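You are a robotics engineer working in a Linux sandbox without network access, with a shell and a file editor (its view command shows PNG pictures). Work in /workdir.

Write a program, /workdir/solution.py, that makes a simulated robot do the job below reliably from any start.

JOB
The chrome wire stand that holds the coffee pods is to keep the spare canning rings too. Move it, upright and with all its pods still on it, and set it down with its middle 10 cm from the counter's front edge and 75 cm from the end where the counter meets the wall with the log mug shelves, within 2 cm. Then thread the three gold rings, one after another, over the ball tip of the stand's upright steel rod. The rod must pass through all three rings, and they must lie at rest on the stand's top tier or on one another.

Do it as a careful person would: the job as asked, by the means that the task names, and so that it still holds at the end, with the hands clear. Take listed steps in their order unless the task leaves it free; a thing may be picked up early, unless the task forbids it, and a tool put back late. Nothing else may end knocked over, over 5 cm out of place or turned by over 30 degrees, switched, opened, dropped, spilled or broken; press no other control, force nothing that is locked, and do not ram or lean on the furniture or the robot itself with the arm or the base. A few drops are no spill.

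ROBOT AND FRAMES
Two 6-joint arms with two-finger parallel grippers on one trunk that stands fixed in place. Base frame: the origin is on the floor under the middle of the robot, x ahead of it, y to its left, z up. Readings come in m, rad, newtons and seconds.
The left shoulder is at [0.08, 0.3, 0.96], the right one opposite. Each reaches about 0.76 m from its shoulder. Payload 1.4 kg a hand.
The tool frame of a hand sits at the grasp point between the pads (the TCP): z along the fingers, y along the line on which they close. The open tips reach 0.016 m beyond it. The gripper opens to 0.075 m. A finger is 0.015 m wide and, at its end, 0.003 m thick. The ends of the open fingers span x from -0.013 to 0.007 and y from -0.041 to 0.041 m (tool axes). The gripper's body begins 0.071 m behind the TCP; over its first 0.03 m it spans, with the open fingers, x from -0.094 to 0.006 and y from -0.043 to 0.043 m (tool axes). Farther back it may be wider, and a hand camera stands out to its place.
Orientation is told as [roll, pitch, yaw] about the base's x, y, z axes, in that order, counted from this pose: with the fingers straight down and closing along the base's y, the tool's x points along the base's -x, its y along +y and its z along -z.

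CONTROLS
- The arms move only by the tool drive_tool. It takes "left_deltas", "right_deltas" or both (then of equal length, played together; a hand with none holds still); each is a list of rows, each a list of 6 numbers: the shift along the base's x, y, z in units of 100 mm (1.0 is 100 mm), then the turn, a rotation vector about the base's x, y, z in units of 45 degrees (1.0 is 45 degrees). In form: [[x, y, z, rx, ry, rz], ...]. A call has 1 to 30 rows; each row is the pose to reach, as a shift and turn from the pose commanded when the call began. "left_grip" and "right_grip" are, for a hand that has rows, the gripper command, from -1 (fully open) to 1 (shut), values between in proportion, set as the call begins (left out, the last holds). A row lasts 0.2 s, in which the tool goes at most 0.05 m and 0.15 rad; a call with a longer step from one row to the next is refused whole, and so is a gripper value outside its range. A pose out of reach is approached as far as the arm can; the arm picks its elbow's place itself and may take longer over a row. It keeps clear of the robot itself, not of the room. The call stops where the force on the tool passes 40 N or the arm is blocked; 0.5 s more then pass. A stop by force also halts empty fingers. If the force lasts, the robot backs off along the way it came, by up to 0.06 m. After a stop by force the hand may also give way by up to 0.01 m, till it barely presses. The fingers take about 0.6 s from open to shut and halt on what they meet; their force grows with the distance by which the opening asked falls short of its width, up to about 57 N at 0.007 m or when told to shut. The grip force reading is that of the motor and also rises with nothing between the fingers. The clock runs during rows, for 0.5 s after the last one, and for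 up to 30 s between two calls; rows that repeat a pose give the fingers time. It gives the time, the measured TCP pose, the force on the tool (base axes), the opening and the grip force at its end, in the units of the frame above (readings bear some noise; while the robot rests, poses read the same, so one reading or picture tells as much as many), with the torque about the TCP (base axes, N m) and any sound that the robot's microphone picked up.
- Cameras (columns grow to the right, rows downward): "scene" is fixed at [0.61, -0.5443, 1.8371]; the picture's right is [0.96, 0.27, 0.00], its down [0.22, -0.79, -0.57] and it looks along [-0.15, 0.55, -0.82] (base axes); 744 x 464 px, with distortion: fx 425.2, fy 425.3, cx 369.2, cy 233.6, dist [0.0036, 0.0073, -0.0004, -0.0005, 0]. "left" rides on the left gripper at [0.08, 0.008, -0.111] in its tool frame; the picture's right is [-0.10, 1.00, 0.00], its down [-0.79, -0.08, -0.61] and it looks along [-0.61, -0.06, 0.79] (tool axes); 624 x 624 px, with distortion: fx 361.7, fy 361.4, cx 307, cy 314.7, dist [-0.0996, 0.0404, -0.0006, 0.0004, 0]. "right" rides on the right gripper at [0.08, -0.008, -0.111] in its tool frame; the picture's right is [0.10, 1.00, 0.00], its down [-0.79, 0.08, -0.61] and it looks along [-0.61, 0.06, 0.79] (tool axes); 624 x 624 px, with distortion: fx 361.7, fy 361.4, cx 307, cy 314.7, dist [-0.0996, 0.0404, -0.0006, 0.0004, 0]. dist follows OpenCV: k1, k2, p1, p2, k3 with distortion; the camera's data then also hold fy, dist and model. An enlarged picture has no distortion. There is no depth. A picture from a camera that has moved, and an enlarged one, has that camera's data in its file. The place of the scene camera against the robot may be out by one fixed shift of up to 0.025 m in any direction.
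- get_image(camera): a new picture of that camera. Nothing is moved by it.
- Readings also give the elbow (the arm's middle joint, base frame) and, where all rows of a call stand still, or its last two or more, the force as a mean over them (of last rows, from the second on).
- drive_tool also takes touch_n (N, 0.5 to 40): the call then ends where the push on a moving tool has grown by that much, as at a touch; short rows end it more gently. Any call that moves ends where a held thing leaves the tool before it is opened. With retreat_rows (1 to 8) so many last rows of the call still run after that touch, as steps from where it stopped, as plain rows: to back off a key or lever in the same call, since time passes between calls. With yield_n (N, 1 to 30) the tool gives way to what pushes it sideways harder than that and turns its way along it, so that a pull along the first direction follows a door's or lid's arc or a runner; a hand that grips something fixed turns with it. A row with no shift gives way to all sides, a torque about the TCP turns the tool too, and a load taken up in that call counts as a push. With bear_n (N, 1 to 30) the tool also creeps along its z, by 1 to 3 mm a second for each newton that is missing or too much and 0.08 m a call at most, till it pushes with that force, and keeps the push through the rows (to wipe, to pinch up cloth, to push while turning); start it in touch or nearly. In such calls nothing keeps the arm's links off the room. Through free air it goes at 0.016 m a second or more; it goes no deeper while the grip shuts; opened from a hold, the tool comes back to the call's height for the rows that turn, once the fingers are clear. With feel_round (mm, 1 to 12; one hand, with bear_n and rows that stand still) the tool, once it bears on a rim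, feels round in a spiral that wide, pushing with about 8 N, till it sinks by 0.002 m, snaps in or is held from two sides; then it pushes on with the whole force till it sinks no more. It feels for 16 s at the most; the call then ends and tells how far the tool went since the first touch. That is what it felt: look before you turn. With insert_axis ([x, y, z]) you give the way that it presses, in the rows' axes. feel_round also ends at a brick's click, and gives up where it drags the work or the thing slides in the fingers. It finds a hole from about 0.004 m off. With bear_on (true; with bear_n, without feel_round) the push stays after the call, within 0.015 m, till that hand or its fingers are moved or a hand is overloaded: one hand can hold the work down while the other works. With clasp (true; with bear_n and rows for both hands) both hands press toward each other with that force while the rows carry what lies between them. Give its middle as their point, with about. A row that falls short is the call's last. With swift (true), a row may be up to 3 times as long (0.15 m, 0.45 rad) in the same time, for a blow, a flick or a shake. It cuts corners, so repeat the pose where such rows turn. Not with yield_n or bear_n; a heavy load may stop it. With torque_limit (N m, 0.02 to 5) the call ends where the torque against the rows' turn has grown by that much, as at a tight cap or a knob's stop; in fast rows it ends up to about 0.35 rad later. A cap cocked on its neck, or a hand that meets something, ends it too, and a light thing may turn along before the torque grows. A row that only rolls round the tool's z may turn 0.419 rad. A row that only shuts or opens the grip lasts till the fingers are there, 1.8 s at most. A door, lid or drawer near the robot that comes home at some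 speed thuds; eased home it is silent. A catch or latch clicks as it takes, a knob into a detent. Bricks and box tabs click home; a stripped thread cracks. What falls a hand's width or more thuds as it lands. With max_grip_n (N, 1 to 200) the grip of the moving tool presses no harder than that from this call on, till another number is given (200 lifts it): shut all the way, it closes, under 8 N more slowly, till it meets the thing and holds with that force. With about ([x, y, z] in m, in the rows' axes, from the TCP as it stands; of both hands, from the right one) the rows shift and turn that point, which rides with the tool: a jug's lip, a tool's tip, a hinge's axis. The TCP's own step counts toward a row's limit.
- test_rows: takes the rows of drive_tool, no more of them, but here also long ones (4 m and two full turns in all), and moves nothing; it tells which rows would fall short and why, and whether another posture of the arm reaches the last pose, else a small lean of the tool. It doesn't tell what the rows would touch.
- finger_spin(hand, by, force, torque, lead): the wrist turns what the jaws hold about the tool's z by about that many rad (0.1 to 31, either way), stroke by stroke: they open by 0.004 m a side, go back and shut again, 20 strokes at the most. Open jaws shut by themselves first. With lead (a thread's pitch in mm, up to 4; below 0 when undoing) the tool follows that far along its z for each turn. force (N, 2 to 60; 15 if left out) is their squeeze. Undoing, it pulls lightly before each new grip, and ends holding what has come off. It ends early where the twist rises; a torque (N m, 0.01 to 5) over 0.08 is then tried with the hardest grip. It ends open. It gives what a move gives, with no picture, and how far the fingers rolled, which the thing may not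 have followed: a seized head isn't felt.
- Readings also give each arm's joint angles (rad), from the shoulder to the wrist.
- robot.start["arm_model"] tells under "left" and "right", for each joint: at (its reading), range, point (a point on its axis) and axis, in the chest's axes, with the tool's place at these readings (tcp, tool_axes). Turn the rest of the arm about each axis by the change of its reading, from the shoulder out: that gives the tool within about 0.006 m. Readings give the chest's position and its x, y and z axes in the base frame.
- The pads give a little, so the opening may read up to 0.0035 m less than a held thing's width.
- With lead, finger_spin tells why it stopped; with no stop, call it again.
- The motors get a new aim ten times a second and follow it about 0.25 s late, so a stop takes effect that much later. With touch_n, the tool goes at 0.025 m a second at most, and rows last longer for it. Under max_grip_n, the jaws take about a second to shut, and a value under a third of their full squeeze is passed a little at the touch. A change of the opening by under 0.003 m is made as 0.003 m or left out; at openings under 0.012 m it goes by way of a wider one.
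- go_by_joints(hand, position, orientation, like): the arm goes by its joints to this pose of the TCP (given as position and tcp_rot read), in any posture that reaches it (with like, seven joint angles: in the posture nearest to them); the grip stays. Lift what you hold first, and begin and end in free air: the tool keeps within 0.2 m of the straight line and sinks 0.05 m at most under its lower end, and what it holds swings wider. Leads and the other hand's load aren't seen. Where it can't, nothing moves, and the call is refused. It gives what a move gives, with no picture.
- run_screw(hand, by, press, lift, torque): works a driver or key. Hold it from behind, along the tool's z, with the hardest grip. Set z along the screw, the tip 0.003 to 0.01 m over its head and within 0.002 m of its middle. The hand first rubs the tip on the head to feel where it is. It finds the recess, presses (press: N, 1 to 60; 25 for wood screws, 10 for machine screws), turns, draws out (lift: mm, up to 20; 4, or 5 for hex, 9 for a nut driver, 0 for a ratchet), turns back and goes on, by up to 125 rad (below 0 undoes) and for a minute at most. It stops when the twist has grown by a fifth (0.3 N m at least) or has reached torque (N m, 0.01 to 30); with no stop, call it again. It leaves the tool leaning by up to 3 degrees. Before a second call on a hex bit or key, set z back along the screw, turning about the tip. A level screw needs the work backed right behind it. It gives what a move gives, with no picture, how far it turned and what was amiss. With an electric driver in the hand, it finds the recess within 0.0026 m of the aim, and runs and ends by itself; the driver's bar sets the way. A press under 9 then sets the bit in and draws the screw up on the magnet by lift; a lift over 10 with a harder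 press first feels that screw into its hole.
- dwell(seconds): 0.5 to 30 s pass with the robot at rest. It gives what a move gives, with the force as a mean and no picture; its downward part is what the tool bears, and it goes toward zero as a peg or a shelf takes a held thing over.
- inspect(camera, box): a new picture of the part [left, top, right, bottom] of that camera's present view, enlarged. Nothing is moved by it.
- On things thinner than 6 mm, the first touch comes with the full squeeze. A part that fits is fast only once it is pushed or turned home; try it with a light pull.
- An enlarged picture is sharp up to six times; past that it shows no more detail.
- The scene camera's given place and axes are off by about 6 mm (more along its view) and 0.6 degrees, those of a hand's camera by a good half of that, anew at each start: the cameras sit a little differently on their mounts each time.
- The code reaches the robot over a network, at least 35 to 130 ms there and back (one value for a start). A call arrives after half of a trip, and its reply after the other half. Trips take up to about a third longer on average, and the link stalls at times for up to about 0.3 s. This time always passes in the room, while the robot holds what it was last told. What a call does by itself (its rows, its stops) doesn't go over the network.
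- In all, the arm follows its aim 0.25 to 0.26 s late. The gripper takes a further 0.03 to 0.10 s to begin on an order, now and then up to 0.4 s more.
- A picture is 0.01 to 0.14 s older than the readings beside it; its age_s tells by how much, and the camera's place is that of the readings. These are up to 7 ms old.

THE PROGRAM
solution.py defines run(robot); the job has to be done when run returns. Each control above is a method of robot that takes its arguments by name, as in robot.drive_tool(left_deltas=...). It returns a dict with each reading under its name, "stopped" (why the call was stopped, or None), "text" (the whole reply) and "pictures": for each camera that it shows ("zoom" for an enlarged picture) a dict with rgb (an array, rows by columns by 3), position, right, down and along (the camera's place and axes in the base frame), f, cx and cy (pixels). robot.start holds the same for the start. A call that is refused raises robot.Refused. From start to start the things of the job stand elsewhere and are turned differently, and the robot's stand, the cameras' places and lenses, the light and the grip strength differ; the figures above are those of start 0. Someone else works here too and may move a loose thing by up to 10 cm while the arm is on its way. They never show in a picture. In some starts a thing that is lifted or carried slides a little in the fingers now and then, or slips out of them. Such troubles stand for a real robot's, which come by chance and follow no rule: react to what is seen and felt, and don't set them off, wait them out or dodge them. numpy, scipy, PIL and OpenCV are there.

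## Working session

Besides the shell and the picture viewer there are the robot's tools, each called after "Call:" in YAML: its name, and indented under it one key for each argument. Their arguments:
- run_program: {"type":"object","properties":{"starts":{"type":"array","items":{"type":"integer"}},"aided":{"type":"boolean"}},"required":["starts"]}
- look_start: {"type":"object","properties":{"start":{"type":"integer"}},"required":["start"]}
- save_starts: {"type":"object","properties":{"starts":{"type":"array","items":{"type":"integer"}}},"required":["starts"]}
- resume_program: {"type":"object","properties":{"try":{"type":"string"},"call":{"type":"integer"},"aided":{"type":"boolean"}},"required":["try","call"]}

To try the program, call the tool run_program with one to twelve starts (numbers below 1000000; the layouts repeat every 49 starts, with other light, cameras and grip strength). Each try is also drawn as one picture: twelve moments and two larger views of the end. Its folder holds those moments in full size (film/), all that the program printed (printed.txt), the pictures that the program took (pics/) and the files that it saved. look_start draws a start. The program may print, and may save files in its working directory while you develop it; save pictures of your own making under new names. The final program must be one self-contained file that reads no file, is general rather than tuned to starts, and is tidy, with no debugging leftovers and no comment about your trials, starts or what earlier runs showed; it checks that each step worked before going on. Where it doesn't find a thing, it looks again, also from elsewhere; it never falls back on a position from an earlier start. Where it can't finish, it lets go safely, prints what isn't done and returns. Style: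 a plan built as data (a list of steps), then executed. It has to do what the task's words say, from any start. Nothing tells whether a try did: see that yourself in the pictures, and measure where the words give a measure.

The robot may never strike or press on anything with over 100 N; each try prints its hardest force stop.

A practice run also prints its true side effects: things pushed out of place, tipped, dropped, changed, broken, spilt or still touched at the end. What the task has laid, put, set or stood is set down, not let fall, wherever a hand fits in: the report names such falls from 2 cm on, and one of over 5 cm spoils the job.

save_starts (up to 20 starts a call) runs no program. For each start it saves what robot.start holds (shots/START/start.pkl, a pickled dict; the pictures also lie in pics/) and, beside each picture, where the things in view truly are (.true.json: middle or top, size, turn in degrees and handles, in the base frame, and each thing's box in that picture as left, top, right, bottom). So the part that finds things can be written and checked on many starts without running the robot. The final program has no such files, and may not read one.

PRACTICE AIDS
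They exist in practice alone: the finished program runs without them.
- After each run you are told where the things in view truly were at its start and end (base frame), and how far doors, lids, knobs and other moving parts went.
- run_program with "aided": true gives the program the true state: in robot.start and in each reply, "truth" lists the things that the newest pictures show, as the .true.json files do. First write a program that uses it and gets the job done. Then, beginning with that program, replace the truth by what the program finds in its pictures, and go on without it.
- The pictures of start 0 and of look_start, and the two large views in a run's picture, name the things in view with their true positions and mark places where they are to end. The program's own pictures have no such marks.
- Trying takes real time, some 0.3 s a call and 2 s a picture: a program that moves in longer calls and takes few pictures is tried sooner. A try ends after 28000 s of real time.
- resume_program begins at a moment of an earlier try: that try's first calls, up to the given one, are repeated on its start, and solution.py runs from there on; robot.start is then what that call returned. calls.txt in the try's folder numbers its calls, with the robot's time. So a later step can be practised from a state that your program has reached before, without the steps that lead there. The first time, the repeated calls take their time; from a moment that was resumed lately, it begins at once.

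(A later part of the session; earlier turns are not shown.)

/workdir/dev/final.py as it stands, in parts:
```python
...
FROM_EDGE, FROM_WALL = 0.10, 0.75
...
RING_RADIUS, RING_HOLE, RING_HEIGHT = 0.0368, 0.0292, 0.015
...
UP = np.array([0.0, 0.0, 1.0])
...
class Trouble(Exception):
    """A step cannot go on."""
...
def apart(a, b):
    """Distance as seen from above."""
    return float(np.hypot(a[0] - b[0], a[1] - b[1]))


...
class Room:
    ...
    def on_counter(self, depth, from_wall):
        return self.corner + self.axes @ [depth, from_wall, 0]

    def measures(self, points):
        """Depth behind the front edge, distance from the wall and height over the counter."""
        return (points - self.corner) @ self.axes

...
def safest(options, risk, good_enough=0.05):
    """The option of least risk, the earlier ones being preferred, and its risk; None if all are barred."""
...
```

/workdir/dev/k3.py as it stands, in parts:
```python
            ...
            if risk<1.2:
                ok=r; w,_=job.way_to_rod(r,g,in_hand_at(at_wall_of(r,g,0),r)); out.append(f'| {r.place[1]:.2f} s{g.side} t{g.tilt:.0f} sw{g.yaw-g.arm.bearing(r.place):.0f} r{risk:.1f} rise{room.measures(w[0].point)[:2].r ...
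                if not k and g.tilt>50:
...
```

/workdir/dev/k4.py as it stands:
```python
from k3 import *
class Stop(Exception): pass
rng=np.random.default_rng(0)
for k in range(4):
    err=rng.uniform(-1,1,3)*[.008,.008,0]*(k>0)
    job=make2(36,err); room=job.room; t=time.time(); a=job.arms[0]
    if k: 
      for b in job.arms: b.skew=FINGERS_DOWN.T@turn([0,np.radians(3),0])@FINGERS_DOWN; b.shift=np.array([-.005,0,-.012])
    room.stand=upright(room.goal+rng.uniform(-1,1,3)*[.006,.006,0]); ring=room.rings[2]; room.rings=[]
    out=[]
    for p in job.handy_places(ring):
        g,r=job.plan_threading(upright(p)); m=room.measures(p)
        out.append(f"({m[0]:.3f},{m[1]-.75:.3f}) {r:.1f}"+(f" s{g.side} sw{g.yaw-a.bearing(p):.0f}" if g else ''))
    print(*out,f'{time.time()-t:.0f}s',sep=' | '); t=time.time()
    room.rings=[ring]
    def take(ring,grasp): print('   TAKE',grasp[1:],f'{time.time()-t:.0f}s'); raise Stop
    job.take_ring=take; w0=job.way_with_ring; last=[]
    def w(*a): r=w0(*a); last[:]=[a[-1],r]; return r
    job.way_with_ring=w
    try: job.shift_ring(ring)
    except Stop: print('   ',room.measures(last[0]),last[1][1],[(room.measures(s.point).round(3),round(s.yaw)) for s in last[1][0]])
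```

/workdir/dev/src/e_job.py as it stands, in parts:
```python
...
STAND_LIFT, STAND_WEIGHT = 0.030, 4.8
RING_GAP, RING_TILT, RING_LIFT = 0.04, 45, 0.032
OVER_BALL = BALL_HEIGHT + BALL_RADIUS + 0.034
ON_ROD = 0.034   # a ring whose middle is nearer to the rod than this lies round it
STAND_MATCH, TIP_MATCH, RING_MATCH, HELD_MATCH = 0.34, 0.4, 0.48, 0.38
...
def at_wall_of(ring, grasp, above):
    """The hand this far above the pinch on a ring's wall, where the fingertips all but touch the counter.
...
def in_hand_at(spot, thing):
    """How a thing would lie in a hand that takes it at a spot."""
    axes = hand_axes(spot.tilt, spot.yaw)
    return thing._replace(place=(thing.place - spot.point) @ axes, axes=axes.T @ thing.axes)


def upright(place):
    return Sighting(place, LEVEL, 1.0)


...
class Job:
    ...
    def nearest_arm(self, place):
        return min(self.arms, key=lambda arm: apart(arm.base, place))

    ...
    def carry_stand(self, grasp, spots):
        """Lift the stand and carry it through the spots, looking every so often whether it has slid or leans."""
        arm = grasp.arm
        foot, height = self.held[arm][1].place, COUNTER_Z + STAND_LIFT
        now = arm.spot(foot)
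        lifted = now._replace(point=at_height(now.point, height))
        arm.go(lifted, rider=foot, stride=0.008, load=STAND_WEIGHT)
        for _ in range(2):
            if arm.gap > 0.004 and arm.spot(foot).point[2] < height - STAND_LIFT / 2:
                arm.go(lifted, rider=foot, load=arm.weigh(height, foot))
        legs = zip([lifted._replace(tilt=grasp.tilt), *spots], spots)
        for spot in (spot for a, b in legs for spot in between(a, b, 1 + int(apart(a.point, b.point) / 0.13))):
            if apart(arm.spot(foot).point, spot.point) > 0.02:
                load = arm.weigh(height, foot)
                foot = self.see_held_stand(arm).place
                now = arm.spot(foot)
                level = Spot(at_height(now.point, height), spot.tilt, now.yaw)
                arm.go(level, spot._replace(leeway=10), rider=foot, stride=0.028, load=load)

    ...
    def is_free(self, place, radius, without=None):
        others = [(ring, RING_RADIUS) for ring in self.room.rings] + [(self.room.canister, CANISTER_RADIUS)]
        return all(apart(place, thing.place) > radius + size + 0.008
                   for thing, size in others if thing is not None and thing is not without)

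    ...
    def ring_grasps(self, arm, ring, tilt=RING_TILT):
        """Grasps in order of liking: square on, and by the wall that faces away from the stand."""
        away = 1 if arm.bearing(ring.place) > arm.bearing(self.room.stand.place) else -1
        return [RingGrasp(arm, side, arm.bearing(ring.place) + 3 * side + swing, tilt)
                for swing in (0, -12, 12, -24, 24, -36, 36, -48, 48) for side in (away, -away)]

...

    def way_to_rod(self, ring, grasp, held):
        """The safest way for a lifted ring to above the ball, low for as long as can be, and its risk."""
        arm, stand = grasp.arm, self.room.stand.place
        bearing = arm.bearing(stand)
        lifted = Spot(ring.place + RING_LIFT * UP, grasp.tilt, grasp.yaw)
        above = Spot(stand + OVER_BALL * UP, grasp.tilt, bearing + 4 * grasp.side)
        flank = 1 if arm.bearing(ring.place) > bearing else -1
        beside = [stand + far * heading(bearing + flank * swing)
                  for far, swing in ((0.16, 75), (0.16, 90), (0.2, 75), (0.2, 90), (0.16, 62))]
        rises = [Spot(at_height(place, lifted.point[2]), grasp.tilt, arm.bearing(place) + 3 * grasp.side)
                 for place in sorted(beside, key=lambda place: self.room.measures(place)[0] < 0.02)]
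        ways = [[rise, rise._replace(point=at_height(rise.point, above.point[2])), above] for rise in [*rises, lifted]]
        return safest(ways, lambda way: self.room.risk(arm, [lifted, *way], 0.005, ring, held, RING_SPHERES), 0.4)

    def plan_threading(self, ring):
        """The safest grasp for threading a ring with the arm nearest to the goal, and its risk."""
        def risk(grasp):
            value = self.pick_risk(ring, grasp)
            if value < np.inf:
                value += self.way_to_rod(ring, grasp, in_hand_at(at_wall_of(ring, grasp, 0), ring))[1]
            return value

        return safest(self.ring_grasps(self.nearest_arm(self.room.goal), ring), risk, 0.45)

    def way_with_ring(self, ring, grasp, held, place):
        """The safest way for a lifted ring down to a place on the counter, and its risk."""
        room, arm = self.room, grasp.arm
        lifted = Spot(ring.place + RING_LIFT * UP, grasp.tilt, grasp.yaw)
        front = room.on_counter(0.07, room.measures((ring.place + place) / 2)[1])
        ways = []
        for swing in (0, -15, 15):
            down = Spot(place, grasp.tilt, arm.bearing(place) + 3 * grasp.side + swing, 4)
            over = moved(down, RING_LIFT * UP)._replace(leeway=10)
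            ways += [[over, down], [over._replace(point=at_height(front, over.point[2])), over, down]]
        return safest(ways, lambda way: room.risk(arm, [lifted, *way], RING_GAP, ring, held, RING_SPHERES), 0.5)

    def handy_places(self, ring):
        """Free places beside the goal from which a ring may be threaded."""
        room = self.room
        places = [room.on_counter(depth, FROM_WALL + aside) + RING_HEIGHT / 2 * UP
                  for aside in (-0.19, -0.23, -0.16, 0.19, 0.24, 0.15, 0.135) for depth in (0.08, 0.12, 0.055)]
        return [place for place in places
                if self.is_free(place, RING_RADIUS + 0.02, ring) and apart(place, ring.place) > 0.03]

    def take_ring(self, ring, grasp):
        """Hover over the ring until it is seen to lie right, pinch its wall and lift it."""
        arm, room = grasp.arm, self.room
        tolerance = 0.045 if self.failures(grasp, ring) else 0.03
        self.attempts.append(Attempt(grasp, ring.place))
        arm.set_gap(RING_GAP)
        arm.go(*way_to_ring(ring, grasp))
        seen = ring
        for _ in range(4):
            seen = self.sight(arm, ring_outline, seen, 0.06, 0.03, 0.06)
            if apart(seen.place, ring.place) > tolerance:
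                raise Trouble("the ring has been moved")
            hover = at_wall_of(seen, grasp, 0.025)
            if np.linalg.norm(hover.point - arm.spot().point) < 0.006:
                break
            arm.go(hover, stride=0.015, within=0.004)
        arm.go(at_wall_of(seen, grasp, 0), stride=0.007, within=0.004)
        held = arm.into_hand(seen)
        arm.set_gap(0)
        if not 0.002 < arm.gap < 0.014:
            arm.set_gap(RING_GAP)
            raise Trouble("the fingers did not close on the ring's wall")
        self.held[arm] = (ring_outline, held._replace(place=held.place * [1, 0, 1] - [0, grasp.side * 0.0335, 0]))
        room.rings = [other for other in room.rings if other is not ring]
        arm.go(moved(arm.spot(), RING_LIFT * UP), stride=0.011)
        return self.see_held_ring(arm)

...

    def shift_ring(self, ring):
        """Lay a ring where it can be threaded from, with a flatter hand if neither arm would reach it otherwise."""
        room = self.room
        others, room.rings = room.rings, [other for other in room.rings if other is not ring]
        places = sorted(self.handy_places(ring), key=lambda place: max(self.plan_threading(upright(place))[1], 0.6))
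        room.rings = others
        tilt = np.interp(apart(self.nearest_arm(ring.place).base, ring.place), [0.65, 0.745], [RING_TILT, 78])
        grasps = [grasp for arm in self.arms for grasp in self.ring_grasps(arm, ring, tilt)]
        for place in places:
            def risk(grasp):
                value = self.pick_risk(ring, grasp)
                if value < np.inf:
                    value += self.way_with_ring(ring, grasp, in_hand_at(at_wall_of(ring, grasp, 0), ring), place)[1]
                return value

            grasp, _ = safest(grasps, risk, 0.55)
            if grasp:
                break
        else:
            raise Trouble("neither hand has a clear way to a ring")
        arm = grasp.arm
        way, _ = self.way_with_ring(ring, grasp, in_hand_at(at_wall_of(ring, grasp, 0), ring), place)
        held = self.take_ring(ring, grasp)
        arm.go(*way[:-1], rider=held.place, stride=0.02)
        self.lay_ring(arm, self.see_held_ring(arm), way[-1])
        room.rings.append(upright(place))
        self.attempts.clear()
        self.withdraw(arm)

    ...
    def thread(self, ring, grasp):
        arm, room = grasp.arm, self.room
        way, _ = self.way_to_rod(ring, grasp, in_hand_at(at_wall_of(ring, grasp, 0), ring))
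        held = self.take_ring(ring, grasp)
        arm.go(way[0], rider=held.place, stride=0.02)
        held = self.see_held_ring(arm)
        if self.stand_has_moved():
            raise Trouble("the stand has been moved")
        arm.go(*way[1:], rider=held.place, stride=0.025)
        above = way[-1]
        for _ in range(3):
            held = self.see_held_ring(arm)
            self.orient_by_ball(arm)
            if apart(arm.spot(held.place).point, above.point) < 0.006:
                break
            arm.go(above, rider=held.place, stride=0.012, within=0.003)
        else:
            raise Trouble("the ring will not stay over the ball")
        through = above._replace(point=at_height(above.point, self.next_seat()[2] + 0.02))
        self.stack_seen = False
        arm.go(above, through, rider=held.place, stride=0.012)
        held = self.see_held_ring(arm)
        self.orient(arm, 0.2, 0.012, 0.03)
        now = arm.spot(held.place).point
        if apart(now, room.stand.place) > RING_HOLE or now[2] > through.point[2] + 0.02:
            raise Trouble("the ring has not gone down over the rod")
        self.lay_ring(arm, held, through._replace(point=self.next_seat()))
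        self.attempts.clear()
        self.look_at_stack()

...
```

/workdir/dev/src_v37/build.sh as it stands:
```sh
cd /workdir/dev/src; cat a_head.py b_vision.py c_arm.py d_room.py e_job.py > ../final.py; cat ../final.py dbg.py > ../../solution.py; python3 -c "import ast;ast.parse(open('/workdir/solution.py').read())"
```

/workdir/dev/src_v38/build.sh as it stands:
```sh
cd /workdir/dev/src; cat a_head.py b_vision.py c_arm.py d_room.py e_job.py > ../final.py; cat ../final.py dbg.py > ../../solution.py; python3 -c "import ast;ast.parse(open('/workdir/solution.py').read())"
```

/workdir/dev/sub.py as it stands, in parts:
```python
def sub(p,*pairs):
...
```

```bash
cd /workdir; diff dev/final_v38.py dev/final.py
```

```text
20c20
< COUNTER_SPAN = ((0.40, 0.90), (-0.70, 0.70))   # the x and y within which things are sought
---
> COUNTER_SPAN = ((0.40, 0.90), (-0.70, 0.70))   # where things are sought: from the robot, across and along the counter
54c54
<     return np.array([np.cos(np.radians(yaw)), np.sin(np.radians(yaw)), 0.0])
---
>     return np.stack([np.cos(np.radians(yaw)), np.sin(np.radians(yaw)), np.zeros(np.shape(yaw))], -1)
68a69
> FRONT_MATCH = 0.3
72a74
> Edge = namedtuple("Edge", "yaw distance score")
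286,289c288,291
< def grid(step, z):
<     """Places all over the counter."""
<     xs, ys = (np.arange(low, high, step) for low, high in COUNTER_SPAN)
<     return np.stack(np.meshgrid(xs, ys, [z]), -1).reshape(-1, 3)
---
> def grid(yaw, span, step, z):
>     """Places all over a part of the counter, which lies in the direction yaw from the robot."""
>     xs, ys = (np.arange(low, high, step) for low, high in span)
>     return np.stack(np.meshgrid(xs, ys, [z]), -1).reshape(-1, 3) @ turn(np.radians(yaw) * UP).T
292c294
< def ring_candidates(view):
---
> def ring_candidates(view, yaw):
294c296
<     places = grid(0.005, COUNTER_Z + RING_HEIGHT / 2)
---
>     places = grid(yaw, COUNTER_SPAN, 0.005, COUNTER_Z + RING_HEIGHT / 2)
309,313c311,315
< def counter_colour(view):
<     """The commonest colour of a strip of the counter well behind its front edge."""
<     places = grid(0.01, COUNTER_Z)
<     pixels = view.project(places[np.all(np.abs(places[:, :2] - [0.6, 0]) < [0.06, 0.45], axis=1)])
<     return np.median(sample(view.rgb, pixels[view.shows(pixels)][None]), axis=(0, 1))
---
> def counter_colour(view, yaw):
>     """The commonest colour of a strip of the counter well behind its front edge; black if that is out of view."""
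>     pixels = view.project(grid(yaw, ((0.55, 0.655), (-0.44, 0.445)), 0.01, COUNTER_Z))
>     colours = sample(view.rgb, pixels[None])[0][view.shows(pixels)]
>     return np.median(colours, axis=0) if len(colours) else ZERO
335,340c337,345
< def find_front_edge(view):
<     """Two points of the slab's front edge, the one nearer the wall last, or None."""
<     x, slant = (part.ravel() for part in np.meshgrid(np.arange(0.33, 0.62, 0.001), np.arange(-0.04, 0.041, 0.002)))
<     z = COUNTER_Z - np.where(view.eye[0] > x, SLAB_CHAMFER, SLAB_THICKNESS)
<     starts, ends = np.c_[x - slant, np.full_like(x, -0.45), z], np.c_[x + slant, np.full_like(x, 0.45), z]
<     scores = step_scores(view, shade_of(view, counter_colour(view), (0, 0, 1)) + 0.3, starts, ends, LEVEL[0])
---
> def find_front_edge(view, about, step=0.001):
>     """The slab's front edge, as the yaw of its normal (within 8 degrees of about) and its distance, and its score."""
>     yaws, distances = (part.ravel() for part in np.meshgrid(about + np.arange(-8, 8.01, 250 * step),
>                                                             np.arange(0.33, 0.62, step)))
>     inward, half = heading(yaws), 0.45 * heading(yaws + 90)
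>     z = COUNTER_Z - np.where(inward @ view.eye > distances, SLAB_CHAMFER, SLAB_THICKNESS)
>     middles = distances[:, None] * inward + z[:, None] * UP
>     shade = shade_of(view, counter_colour(view, about), (0, 0, 1)) + 0.3
>     scores = step_scores(view, shade, middles - half, middles + half, inward[:, None])
342c347
<     return (at_height(starts[best], COUNTER_Z), at_height(ends[best], COUNTER_Z)) if scores[best] > 0.3 else None
---
>     return Edge(yaws[best], distances[best], scores[best])
412a418
> TUCKED = 0.19   # the hand comes no nearer than this to the arm's upright axis
468a475
>         self.facing = 0.0   # the yaw at which it rests
500c507
<         return Spot(at_height(self.base + [0.2, 0, 0], 0.93), 15, 0)
---
>         return Spot(at_height(self.base + 0.2 * heading(self.facing), 0.93), 15, self.facing)
508c515
<         return Spot(at_height(self.base + [0.24, 0, 0], 1.02), 25, 0)
---
>         return Spot(at_height(self.base + 0.24 * heading(self.facing), 1.02), 25, self.facing)
579c586
<         """Joint angles along straight lines from the first spot through the others, or None."""
---
>         """Joint angles along straight lines, bent round the base, from the first spot through the others, or None."""
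585c592,593
<                 q = self.reach(spot, rider, q)
---
>                 outwards = max(TUCKED - apart(spot.point, self.base), 0) * heading(self.bearing(spot.point))
>                 q = self.reach(moved(spot, outwards), rider, q)
712c720,721
<         self.corner, self.axes, self.corner_score = None, LEVEL, 0.0
---
>         self.yaw = 0.0   # of the way straight across the counter, from front to back
>         self.corner, self.corner_score = None, 0.0
715a725,732
>     @property
>     def axes(self):
>         return np.c_[heading(self.yaw), heading(self.yaw - 90), UP]
> 
>     def ahead(self, across, along):
>         """The place on the counter that is so far from the robot, across the counter and along it towards the wall."""
>         return self.axes @ [across, -along, COUNTER_Z]
> 
778c795
< RingGrasp = namedtuple("RingGrasp", "arm side yaw")   # side: +1 pinches the ring's left wall, -1 its right one
---
> RingGrasp = namedtuple("RingGrasp", "arm side yaw tilt")   # side: +1 pinches the ring's left wall, -1 its right one
789,791c806,813
<     """The hand this far above the pinch on a ring's wall, where the fingertips all but touch the counter."""
<     shift = grasp.side * 0.0335 * heading(grasp.yaw + 90) - 0.008 * heading(grasp.yaw) + (0.0065 + above) * UP
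<     return Spot(ring.place + shift, RING_TILT, grasp.yaw, 8 + 100 * above)
---
>     """The hand this far above the pinch on a ring's wall, where the fingertips all but touch the counter.
> 
>     A flatter hand reaches farther into the ring, and hovers higher so that its camera still looks down on it.
>     """
>     flatter = grasp.tilt - RING_TILT
>     ahead, height = 0.0004 * flatter - 0.008, 0.0065 + above + 0.0018 * flatter * (above > 0)
>     shift = grasp.side * 0.0335 * heading(grasp.yaw + 90) + ahead * heading(grasp.yaw) + height * UP
>     return Spot(ring.place + shift, grasp.tilt, grasp.yaw, 8 + 100 * above)
796c818
<     gate = Spot(hover.point + 0.05 * UP - 0.12 * heading(grasp.yaw), 35, grasp.yaw)
---
>     gate = Spot(hover.point + 0.05 * UP - 0.12 * heading(grasp.yaw), grasp.tilt - 10, grasp.yaw)
838c860
<         self.left, self.right = self.arms = Arm(robot, "left"), Arm(robot, "right")
---
>         self.arms = Arm(robot, "left"), Arm(robot, "right")
841c863
<         self.drawn_back = self.levelled = self.lined_up = self.surveyed = self.stack_seen = False
---
>         self.drawn_back = self.counter_seen = self.levelled = self.lined_up = self.surveyed = self.stack_seen = False
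847a870,872
>     def nearest_arm(self, place):
>         return min(self.arms, key=lambda arm: apart(arm.base, place))
> 
856c881,882
<             lookouts = [Spot(at_height(arm.base + 0.25 * heading(yaw), 1.12), 20, yaw) for yaw in (inward, 0)]
---
>             lookouts = [Spot(at_height(arm.base + 0.25 * heading(swing), 1.12), 20, self.room.yaw + swing)
>                         for swing in (inward, 0)]
863a890,902
>     def find_counter(self):
>         """Tell roughly which way the counter runs. An arm that is turned towards it rests the other way."""
>         def find(camera):
>             view = camera.look()
>             edge = max((find_front_edge(view, yaw, 0.003) for yaw in range(-60, 61, 15)), key=lambda edge: edge.score)
>             if edge.score > 1.2 * FRONT_MATCH:
>                 self.room.yaw, self.counter_seen = edge.yaw, True
>             return self.counter_seen
> 
>         self.search(find)
>         for arm in self.arms:
>             arm.facing = -self.room.yaw if self.room.yaw * arm.base[1] > 0 else 0.0
> 
866c905
<         areas = [(np.array([0.65, y, COUNTER_Z]), 0.2) for y in (0.45, 0.15, -0.15, -0.45)]
---
>         areas = [(self.room.ahead(0.65, along), 0.2) for along in (0.45, 0.15, -0.15, -0.45)]
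884c923
<         for place in ring_candidates(whole):
---
>         for place in ring_candidates(whole, self.room.yaw):
933c972
<                 seen = locate(whole, canister_outline, np.array([0.7, 0.05, COUNTER_Z]), np.array([0.2, 0.25, 0.005]))
---
>                 seen = locate(whole, canister_outline, room.ahead(0.7, 0.05), np.array([0.2, 0.25, 0.005]))
958,960c997,1001
<         whole = camera.look()
<         edge = find_front_edge(self.scene.look() if camera.arm else whole) or find_front_edge(whole)
<         if edge is None:
---
>         room, whole = self.room, camera.look()
>         edge = find_front_edge(self.scene.look() if camera.arm else whole, room.yaw)
>         if edge.score < FRONT_MATCH and camera.arm:
>             edge = find_front_edge(whole, room.yaw)
>         if edge.score < FRONT_MATCH:
962,965c1003,1006
<         along = unit(edge[0] - edge[1])
<         near = edge[1] - 0.1 * along
<         view = camera.look(near + 0.13 * np.cross(UP, along), 0.2)
<         corner, score = find_wall(view, counter_colour(whole), near, along)
---
>         inward, along = heading(edge.yaw), heading(edge.yaw - 90)
>         near = edge.distance * inward - 0.55 * along + COUNTER_Z * UP
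>         view = camera.look(near + 0.13 * inward, 0.2)
>         corner, score = find_wall(view, counter_colour(whole, edge.yaw), near, along)
967,969c1008,1009
<         if score > self.room.corner_score:
<             self.room.corner, self.room.corner_score = corner, score
<             self.room.axes = np.c_[np.cross(UP, along), along, UP]
---
>         if score > room.corner_score:
>             room.yaw, room.corner, room.corner_score = edge.yaw, corner, score
1016c1056
<         arm = min(self.arms, key=lambda arm: apart(arm.base, stand.place))
---
>         arm = self.nearest_arm(stand.place)
1023c1063,1065
<         self.left.shift = self.right.shift = self.usual_shift = arm.shift + self.room.stand.place - by_hand.place
---
>         self.usual_shift = arm.shift + self.room.stand.place - by_hand.place
>         for each in self.arms:
>             each.shift = self.usual_shift
1032c1074
<             arm.go(now._replace(point=np.array([min(now.point[0], 0.35), now.point[1], 0.97])), arm.home)
---
>             arm.go(moved(now, max(0.97 - now.point[2], 0) * UP - 0.05 * heading(arm.bearing(now.point))), arm.home)
1257c1299
<     def ring_grasps(self, arm, ring):
---
>     def ring_grasps(self, arm, ring, tilt=RING_TILT):
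1260c1302
<         return [RingGrasp(arm, side, arm.bearing(ring.place) + 3 * side + swing)
---
>         return [RingGrasp(arm, side, arm.bearing(ring.place) + 3 * side + swing, tilt)
1271,1272c1313,1314
<         lifted = Spot(ring.place + RING_LIFT * UP, RING_TILT, grasp.yaw)
<         above = Spot(stand + OVER_BALL * UP, RING_TILT, bearing + 4 * grasp.side)
---
>         lifted = Spot(ring.place + RING_LIFT * UP, grasp.tilt, grasp.yaw)
>         above = Spot(stand + OVER_BALL * UP, grasp.tilt, bearing + 4 * grasp.side)
1274,1276c1316,1319
<         beside = [stand + far * heading(bearing + flank * swing) for far in (0.16, 0.2) for swing in (75, 90)]
<         rises = [Spot(at_height(place, lifted.point[2]), RING_TILT, arm.bearing(place) + 3 * grasp.side)
<                  for place in beside]
---
>         beside = [stand + far * heading(bearing + flank * swing)
>                   for far, swing in ((0.16, 75), (0.16, 90), (0.2, 75), (0.2, 90), (0.16, 62))]
>         rises = [Spot(at_height(place, lifted.point[2]), grasp.tilt, arm.bearing(place) + 3 * grasp.side)
>                  for place in sorted(beside, key=lambda place: self.room.measures(place)[0] < 0.02)]
1281c1324
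<         """The right hand's safest grasp for threading a ring, and its risk."""
---
>         """The safest grasp for threading a ring with the arm nearest to the goal, and its risk."""
1288c1331
<         return safest(self.ring_grasps(self.right, ring), risk, 0.45)
---
>         return safest(self.ring_grasps(self.nearest_arm(self.room.goal), ring), risk, 0.45)
1293c1336
<         lifted = Spot(ring.place + RING_LIFT * UP, RING_TILT, grasp.yaw)
---
>         lifted = Spot(ring.place + RING_LIFT * UP, grasp.tilt, grasp.yaw)
1297c1340
<             down = Spot(place, RING_TILT, arm.bearing(place) + 3 * grasp.side + swing, 4)
---
>             down = Spot(place, grasp.tilt, arm.bearing(place) + 3 * grasp.side + swing, 4)
1303c1346
<         """Free places beside the goal from which the right hand can thread a ring, the nearest first."""
---
>         """Free places beside the goal from which a ring may be threaded."""
1306c1349
<                   for aside in (-0.19, -0.23, -0.16, 0.19, 0.24) for depth in (0.08, 0.12, 0.06)]
---
>                   for aside in (-0.19, -0.23, -0.16, 0.19, 0.24, 0.15, 0.135) for depth in (0.08, 0.12, 0.055)]
1340a1384,1385
>         if self.attempts[-1].grasp.tilt > RING_TILT + 5:   # a flatter hand's camera sees no more than the ring's edge
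>             return self.held[arm][1]
1358c1403
<         flat = spot._replace(tilt=np.clip(90 + pitch, 30, 50), leeway=20)
---
>         flat = spot._replace(tilt=np.clip(90 + pitch, spot.tilt - 15, spot.tilt + 5), leeway=20)
1369a1415
>         grasp, taken_from = self.attempts[-1]
1371,1372c1417,1418
<             return self.lay_ring(arm, held, now._replace(point=self.next_seat()))
<         below, taken_from = at_height(now.point, COUNTER_Z + RING_HEIGHT / 2), self.attempts[-1].place
---
>             return self.lay_ring(arm, held, Spot(self.next_seat(), grasp.tilt, now.yaw))
>         below = at_height(now.point, COUNTER_Z + RING_HEIGHT / 2)
1375c1421
<         ways = [[Spot(at_height(place, z), RING_TILT, arm.bearing(place)) for z in (now.point[2], below[2] + 0.02)]
---
>         ways = [[Spot(at_height(place, z), grasp.tilt, arm.bearing(place)) for z in (now.point[2], below[2] + 0.02)]
1382c1428
<         """Lay a ring where the right hand can thread it from."""
---
>         """Lay a ring where it can be threaded from, with a flatter hand if neither arm would reach it otherwise."""
1385,1387c1431
<         places = self.handy_places(ring)
<         grasps = [grasp for arm in self.arms for grasp in self.ring_grasps(arm, ring)]
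<         best, _ = safest(places, lambda place: self.plan_threading(upright(place))[1], 0.6)
---
>         places = sorted(self.handy_places(ring), key=lambda place: max(self.plan_threading(upright(place))[1], 0.6))
1389c1433,1435
<         for place in places if best is None else [best, *places]:
---
>         tilt = np.interp(apart(self.nearest_arm(ring.place).base, ring.place), [0.65, 0.745], [RING_TILT, 78])
>         grasps = [grasp for arm in self.arms for grasp in self.ring_grasps(arm, ring, tilt)]
>         for place in places:
1428c1474
<         The right hand looks first. A ring that lies aslant may be edge-on to it, and is left to the scene camera.
---
>         A hand looks first. A ring that lies aslant may be edge-on to it, and is left to the scene camera.
1430c1476
<         arm, room = self.right, self.room
---
>         arm, room = self.nearest_arm(self.room.goal), self.room
1496a1543
>     Step("see which way the counter runs", Job.find_counter, lambda job: job.counter_seen, 2),
```

```bash
cd /workdir/dev; python3 - <<'E'
from sub import sub
sub('e_job.py',
(('    def handy_places(self, ring):','    def take_ring('),'''    def handy_places(self, ring):
        """Free places beside the goal within easy reach of the threading arm, those on the ring's side first."""
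        room = self.room
        sides = (1, -1) if room.measures(ring.place)[1] > FROM_WALL + 0.12 else (-1, 1)
        places = [room.on_counter(depth, FROM_WALL + side * aside) + RING_HEIGHT / 2 * UP
                  for side in sides for aside in (0.19, 0.23, 0.16, 0.14) for depth in (0.08, 0.12, 0.06)]
        return [place for place in places if apart(place, self.threading_arm.base) < EASY_REACH
                and self.is_free(place, RING_RADIUS + 0.02, ring) and apart(place, ring.place) > 0.03]

'''),
(('    def shift_ring(self, ring):','        arm = grasp.arm\n        way, _ = self.way_with_ring'),'''    def plan_shift(self, ring):
        """A grasp, and a place to lay a ring where it can be threaded from. A flatter hand reaches a far ring."""
        room = self.room
        others, room.rings = room.rings, [other for other in room.rings if other is not ring]
        places = self.handy_places(ring)
        best, _ = safest(places, lambda place: self.plan_threading(upright(place))[1], 0.6)
        room.rings = others
        tilt = np.interp(apart(self.nearest_arm(ring.place).base, ring.place), [0.65, 0.745], [RING_TILT, 78])
        grasps = [grasp for arm in self.arms for grasp in self.ring_grasps(arm, ring, tilt)]
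        pick_risk = cache(lambda grasp: self.pick_risk(ring, grasp))

        def risk(grasp, place):
            if pick_risk(grasp) == np.inf:
                return np.inf
            return pick_risk(grasp) + self.way_with_ring(ring, grasp, place)[1]

        for place in places if best is None else [best, *places]:
            grasp, _ = safest(grasps, lambda grasp: risk(grasp, place), 0.55)
            if grasp:
                return grasp, place
        raise Trouble("neither hand has a clear way to a ring")

    def shift_ring(self, ring):
        grasp, place = self.plan_shift(ring)
'''),
('''        way, _ = self.way_with_ring(ring, grasp, in_hand_at(at_wall_of(ring, grasp, 0), ring), place)
''','''        way, _ = self.way_with_ring(ring, grasp, place)
'''),
('''        room.rings.append(upright(place))
        self.attempts.clear()''','''        self.room.rings.append(upright(place))
        self.attempts.clear()'''),
('''    def way_with_ring(self, ring, grasp, held, place):
        """The safest way for a lifted ring down to a place on the counter, and its risk."""
        room, arm = self.room, grasp.arm
''','''    def way_with_ring(self, ring, grasp, place):
        """The safest way for a lifted ring down to a place on the counter, and its risk."""
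        room, arm, held = self.room, grasp.arm, in_hand_at(at_wall_of(ring, grasp, 0), ring)
'''),
('''    def way_to_rod(self, ring, grasp, held):
        """The safest way for a lifted ring to above the ball, low for as long as can be, and its risk."""
        arm, stand = grasp.arm, self.room.stand.place
''','''    def way_to_rod(self, ring, grasp):
        """The safest way for a lifted ring to above the ball, low for as long as can be, and its risk."""
        arm, stand, held = grasp.arm, self.room.stand.place, in_hand_at(at_wall_of(ring, grasp, 0), ring)
'''),
('''            value = self.pick_risk(ring, grasp)
            if value < np.inf:
                value += self.way_to_rod(ring, grasp, in_hand_at(at_wall_of(ring, grasp, 0), ring))[1]
            return value

        return safest(self.ring_grasps(self.nearest_arm(self.room.goal), ring), risk, 0.45)''','''            value = self.pick_risk(ring, grasp)
            return value + self.way_to_rod(ring, grasp)[1] if value < np.inf else value

        return safest(self.ring_grasps(self.threading_arm, ring), risk, 0.45)'''),
('"""The safest grasp for threading a ring with the arm nearest to the goal, and its risk."""','"""The safest grasp for threading a ring, and its risk."""'),
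('''        way, _ = self.way_to_rod(ring, grasp, in_hand_at(at_wall_of(ring, grasp, 0), ring))
''','''        way, _ = self.way_to_rod(ring, grasp)
'''),
('arm, room = self.nearest_arm(self.room.goal), self.room','arm, room = self.threading_arm, self.room'),
('''        return min(self.arms, key=lambda arm: apart(arm.base, place))
''','''        return min(self.arms, key=lambda arm: apart(arm.base, place))

    @property
    def threading_arm(self):
        return self.nearest_arm(self.room.goal)
'''),
('''RING_GAP, RING_TILT, RING_LIFT = 0.04, 45, 0.032
''','''RING_GAP, RING_TILT, RING_LIFT = 0.04, 45, 0.032
EASY_REACH, FULL_REACH, FLAT_TILT = 0.645, 0.745, 78   # a ring beyond easy reach takes a flatter hand
'''),
('''        tilt = np.interp(apart(self.nearest_arm(ring.place).base, ring.place), [0.65, 0.745], [RING_TILT, 78])
''','''        distance = apart(self.nearest_arm(ring.place).base, ring.place)
        tilt = np.interp(distance, [EASY_REACH, FULL_REACH], [RING_TILT, FLAT_TILT])
'''),
('"""A grasp, and a place to lay a ring where it can be threaded from. A flatter hand reaches a far ring."""','"""A grasp for a ring, and a place to lay it where it can be threaded from."""'),
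)
E
sed -i 's/job.way_to_rod(r,g,in_hand_at(at_wall_of(r,g,0),r))/job.way_to_rod(r,g)/' k3.py
sh build.sh; time python3 k4.py
```

```text
(0.060,0.140) 0.1 s-1 sw9 | (0.080,-0.190) 0.4 s1 sw3 | (0.120,-0.190) 0.3 s1 sw3 | (0.060,-0.190) 0.3 s1 sw3 | (0.080,-0.230) 0.2 s1 sw3 | (0.120,-0.230) 0.1 s1 sw3 | (0.060,-0.230) 0.1 s1 sw3 | (0.080,-0.160) 0.3 s1 sw3 | (0.120,-0.160) 0.4 s1 sw3 | (0.060,-0.160) 0.3 s1 sw3 | (0.080,-0.140) 0.1 s1 sw3 | (0.120,-0.140) 0.3 s1 sw3 | (0.060,-0.140) 0.1 s1 sw3 | 8s
   TAKE (-1, -24.195585453546418, np.float64(67.45177417945659)) 0s
    [0.06  0.89  0.007] 0.04 [(array([0.06 , 0.89 , 0.039]), -4), (array([0.06 , 0.89 , 0.007]), -4)]
(0.060,0.140) 0.1 s-1 sw9 | (0.080,-0.190) 0.4 s1 sw3 | (0.120,-0.190) 0.4 s1 sw3 | (0.060,-0.190) 0.2 s1 sw3 | (0.080,-0.230) 0.3 s1 sw3 | (0.120,-0.230) 0.1 s1 sw3 | (0.060,-0.230) 0.1 s1 sw3 | (0.080,-0.160) 0.2 s1 sw3 | (0.120,-0.160) 0.3 s1 sw3 | (0.060,-0.160) 0.2 s1 sw3 | (0.080,-0.140) 0.4 s1 sw3 | (0.120,-0.140) 0.2 s1 sw3 | (0.060,-0.140) 0.1 s1 sw3 | 8s
   TAKE (-1, -23.72889052914351, np.float64(69.0848541360461)) 0s
    [0.06  0.89  0.007] 0.04 [(array([0.06 , 0.89 , 0.039]), -3), (array([0.06 , 0.89 , 0.007]), -3)]
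(0.080,-0.190) 0.4 s1 sw3 | (0.120,-0.190) 0.4 s1 sw3 | (0.060,-0.190) 0.3 s1 sw3 | (0.080,-0.230) 0.3 s1 sw3 | (0.120,-0.230) 0.1 s1 sw3 | (0.060,-0.230) 0.1 s1 sw3 | (0.080,-0.160) 0.3 s1 sw3 | (0.120,-0.160) 0.4 s1 sw3 | (0.060,-0.160) 0.4 s1 sw3 | (0.080,-0.140) 0.1 s1 sw3 | (0.120,-0.140) 0.3 s1 sw3 | (0.060,-0.140) 0.1 s1 sw3 | 8sTraceback (most recent call last):
  File "/workdir/dev/k4.py", line 20, in <module>
    try: job.shift_ring(ring)
         ~~~~~~~~~~~~~~^^^^^^
  File "<string>", line 1455, in shift_ring
  File "<string>", line 1452, in plan_shift
pl.Trouble: neither hand has a clear way to a ring

real	0m31.423s
user	0m30.834s
sys	0m0.108s
```

```bash
cd /workdir/dev; python3 - <<'E'
from sub import sub
sub('e_job.py',
(('    def handy_places(self, ring):','    def take_ring('),'''    def handy_places(self, ring):
        """Free places beside the goal: first those on the ring's side, and within easy reach of the threading arm."""
        room, places = self.room, []
        for side in (1, -1) if room.measures(ring.place)[1] > FROM_WALL + 0.12 else (-1, 1):
            row = [room.on_counter(depth, FROM_WALL + side * aside) + RING_HEIGHT / 2 * UP
                   for aside in (0.19, 0.23, 0.16, 0.14) for depth in (0.08, 0.12, 0.06)]
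            places += sorted(row, key=lambda place: max(apart(place, self.threading_arm.base), EASY_REACH))
        return [place for place in places
                if self.is_free(place, RING_RADIUS + 0.02, ring) and apart(place, ring.place) > 0.03]

'''))
E
sh build.sh; time python3 k4.py | cut -c1-260; awk 'length>120' final.py
```

```text
(0.060,0.140) 0.1 s-1 sw9 | (0.080,0.140) 0.1 s-1 sw21 | (0.060,0.160) 0.1 s-1 sw9 | (0.080,0.160) 0.2 s-1 sw9 | (0.120,0.140) inf | (0.060,0.190) 0.2 s-1 sw-3 | (0.120,0.160) inf | (0.080,0.190) inf | (0.120,0.190) inf | (0.080,0.230) inf | (0.120,0.230) inf 
   TAKE (-1, -24.195585453546418, np.float64(67.45177417945659)) 0s
    [0.06  0.89  0.007] 0.04 [(array([0.06 , 0.89 , 0.039]), -4), (array([0.06 , 0.89 , 0.007]), -4)]
(0.060,0.140) 0.1 s-1 sw9 | (0.080,0.140) 0.2 s-1 sw21 | (0.060,0.160) 0.1 s-1 sw9 | (0.080,0.160) 0.2 s-1 sw9 | (0.120,0.140) inf | (0.060,0.190) 0.1 s-1 sw-3 | (0.120,0.160) inf | (0.080,0.190) inf | (0.120,0.190) inf | (0.080,0.230) inf | (0.120,0.230) inf 
   TAKE (-1, -23.72889052914351, np.float64(69.0848541360461)) 0s
    [0.06  0.89  0.007] 0.04 [(array([0.06 , 0.89 , 0.039]), -3), (array([0.06 , 0.89 , 0.007]), -3)]
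(0.060,0.140) 0.1 s-1 sw9 | (0.080,0.140) 0.2 s-1 sw21 | (0.060,0.160) 0.1 s-1 sw9 | (0.080,0.160) 0.2 s-1 sw9 | (0.120,0.140) inf | (0.060,0.190) inf | (0.120,0.160) inf | (0.080,0.190) inf | (0.120,0.190) inf | (0.080,0.230) inf | (0.120,0.230) inf | (0.080,
   TAKE (-1, -24.438946106623696, np.float64(71.64213490611264)) 0s
    [0.06  0.89  0.007] 0.04 [(array([0.06 , 0.89 , 0.039]), -4), (array([0.06 , 0.89 , 0.007]), -4)]
(0.060,0.140) 0.2 s-1 sw9 | (0.080,0.140) 0.1 s-1 sw21 | (0.060,0.160) 0.1 s-1 sw9 | (0.080,0.160) 0.2 s-1 sw9 | (0.120,0.140) inf | (0.060,0.190) 0.2 s-1 sw-3 | (0.120,0.160) inf | (0.080,0.190) inf | (0.120,0.190) inf | (0.080,0.230) inf | (0.120,0.230) inf 
   TAKE (-1, -24.23597971849711, np.float64(68.1518213817447)) 0s
    [0.06  0.89  0.007] 0.040512415917229004 [(array([0.06 , 0.89 , 0.039]), -4), (array([0.06 , 0.89 , 0.007]), -4)]
real	1m16.347s
user	1m16.417s
sys	0m0.064s
```

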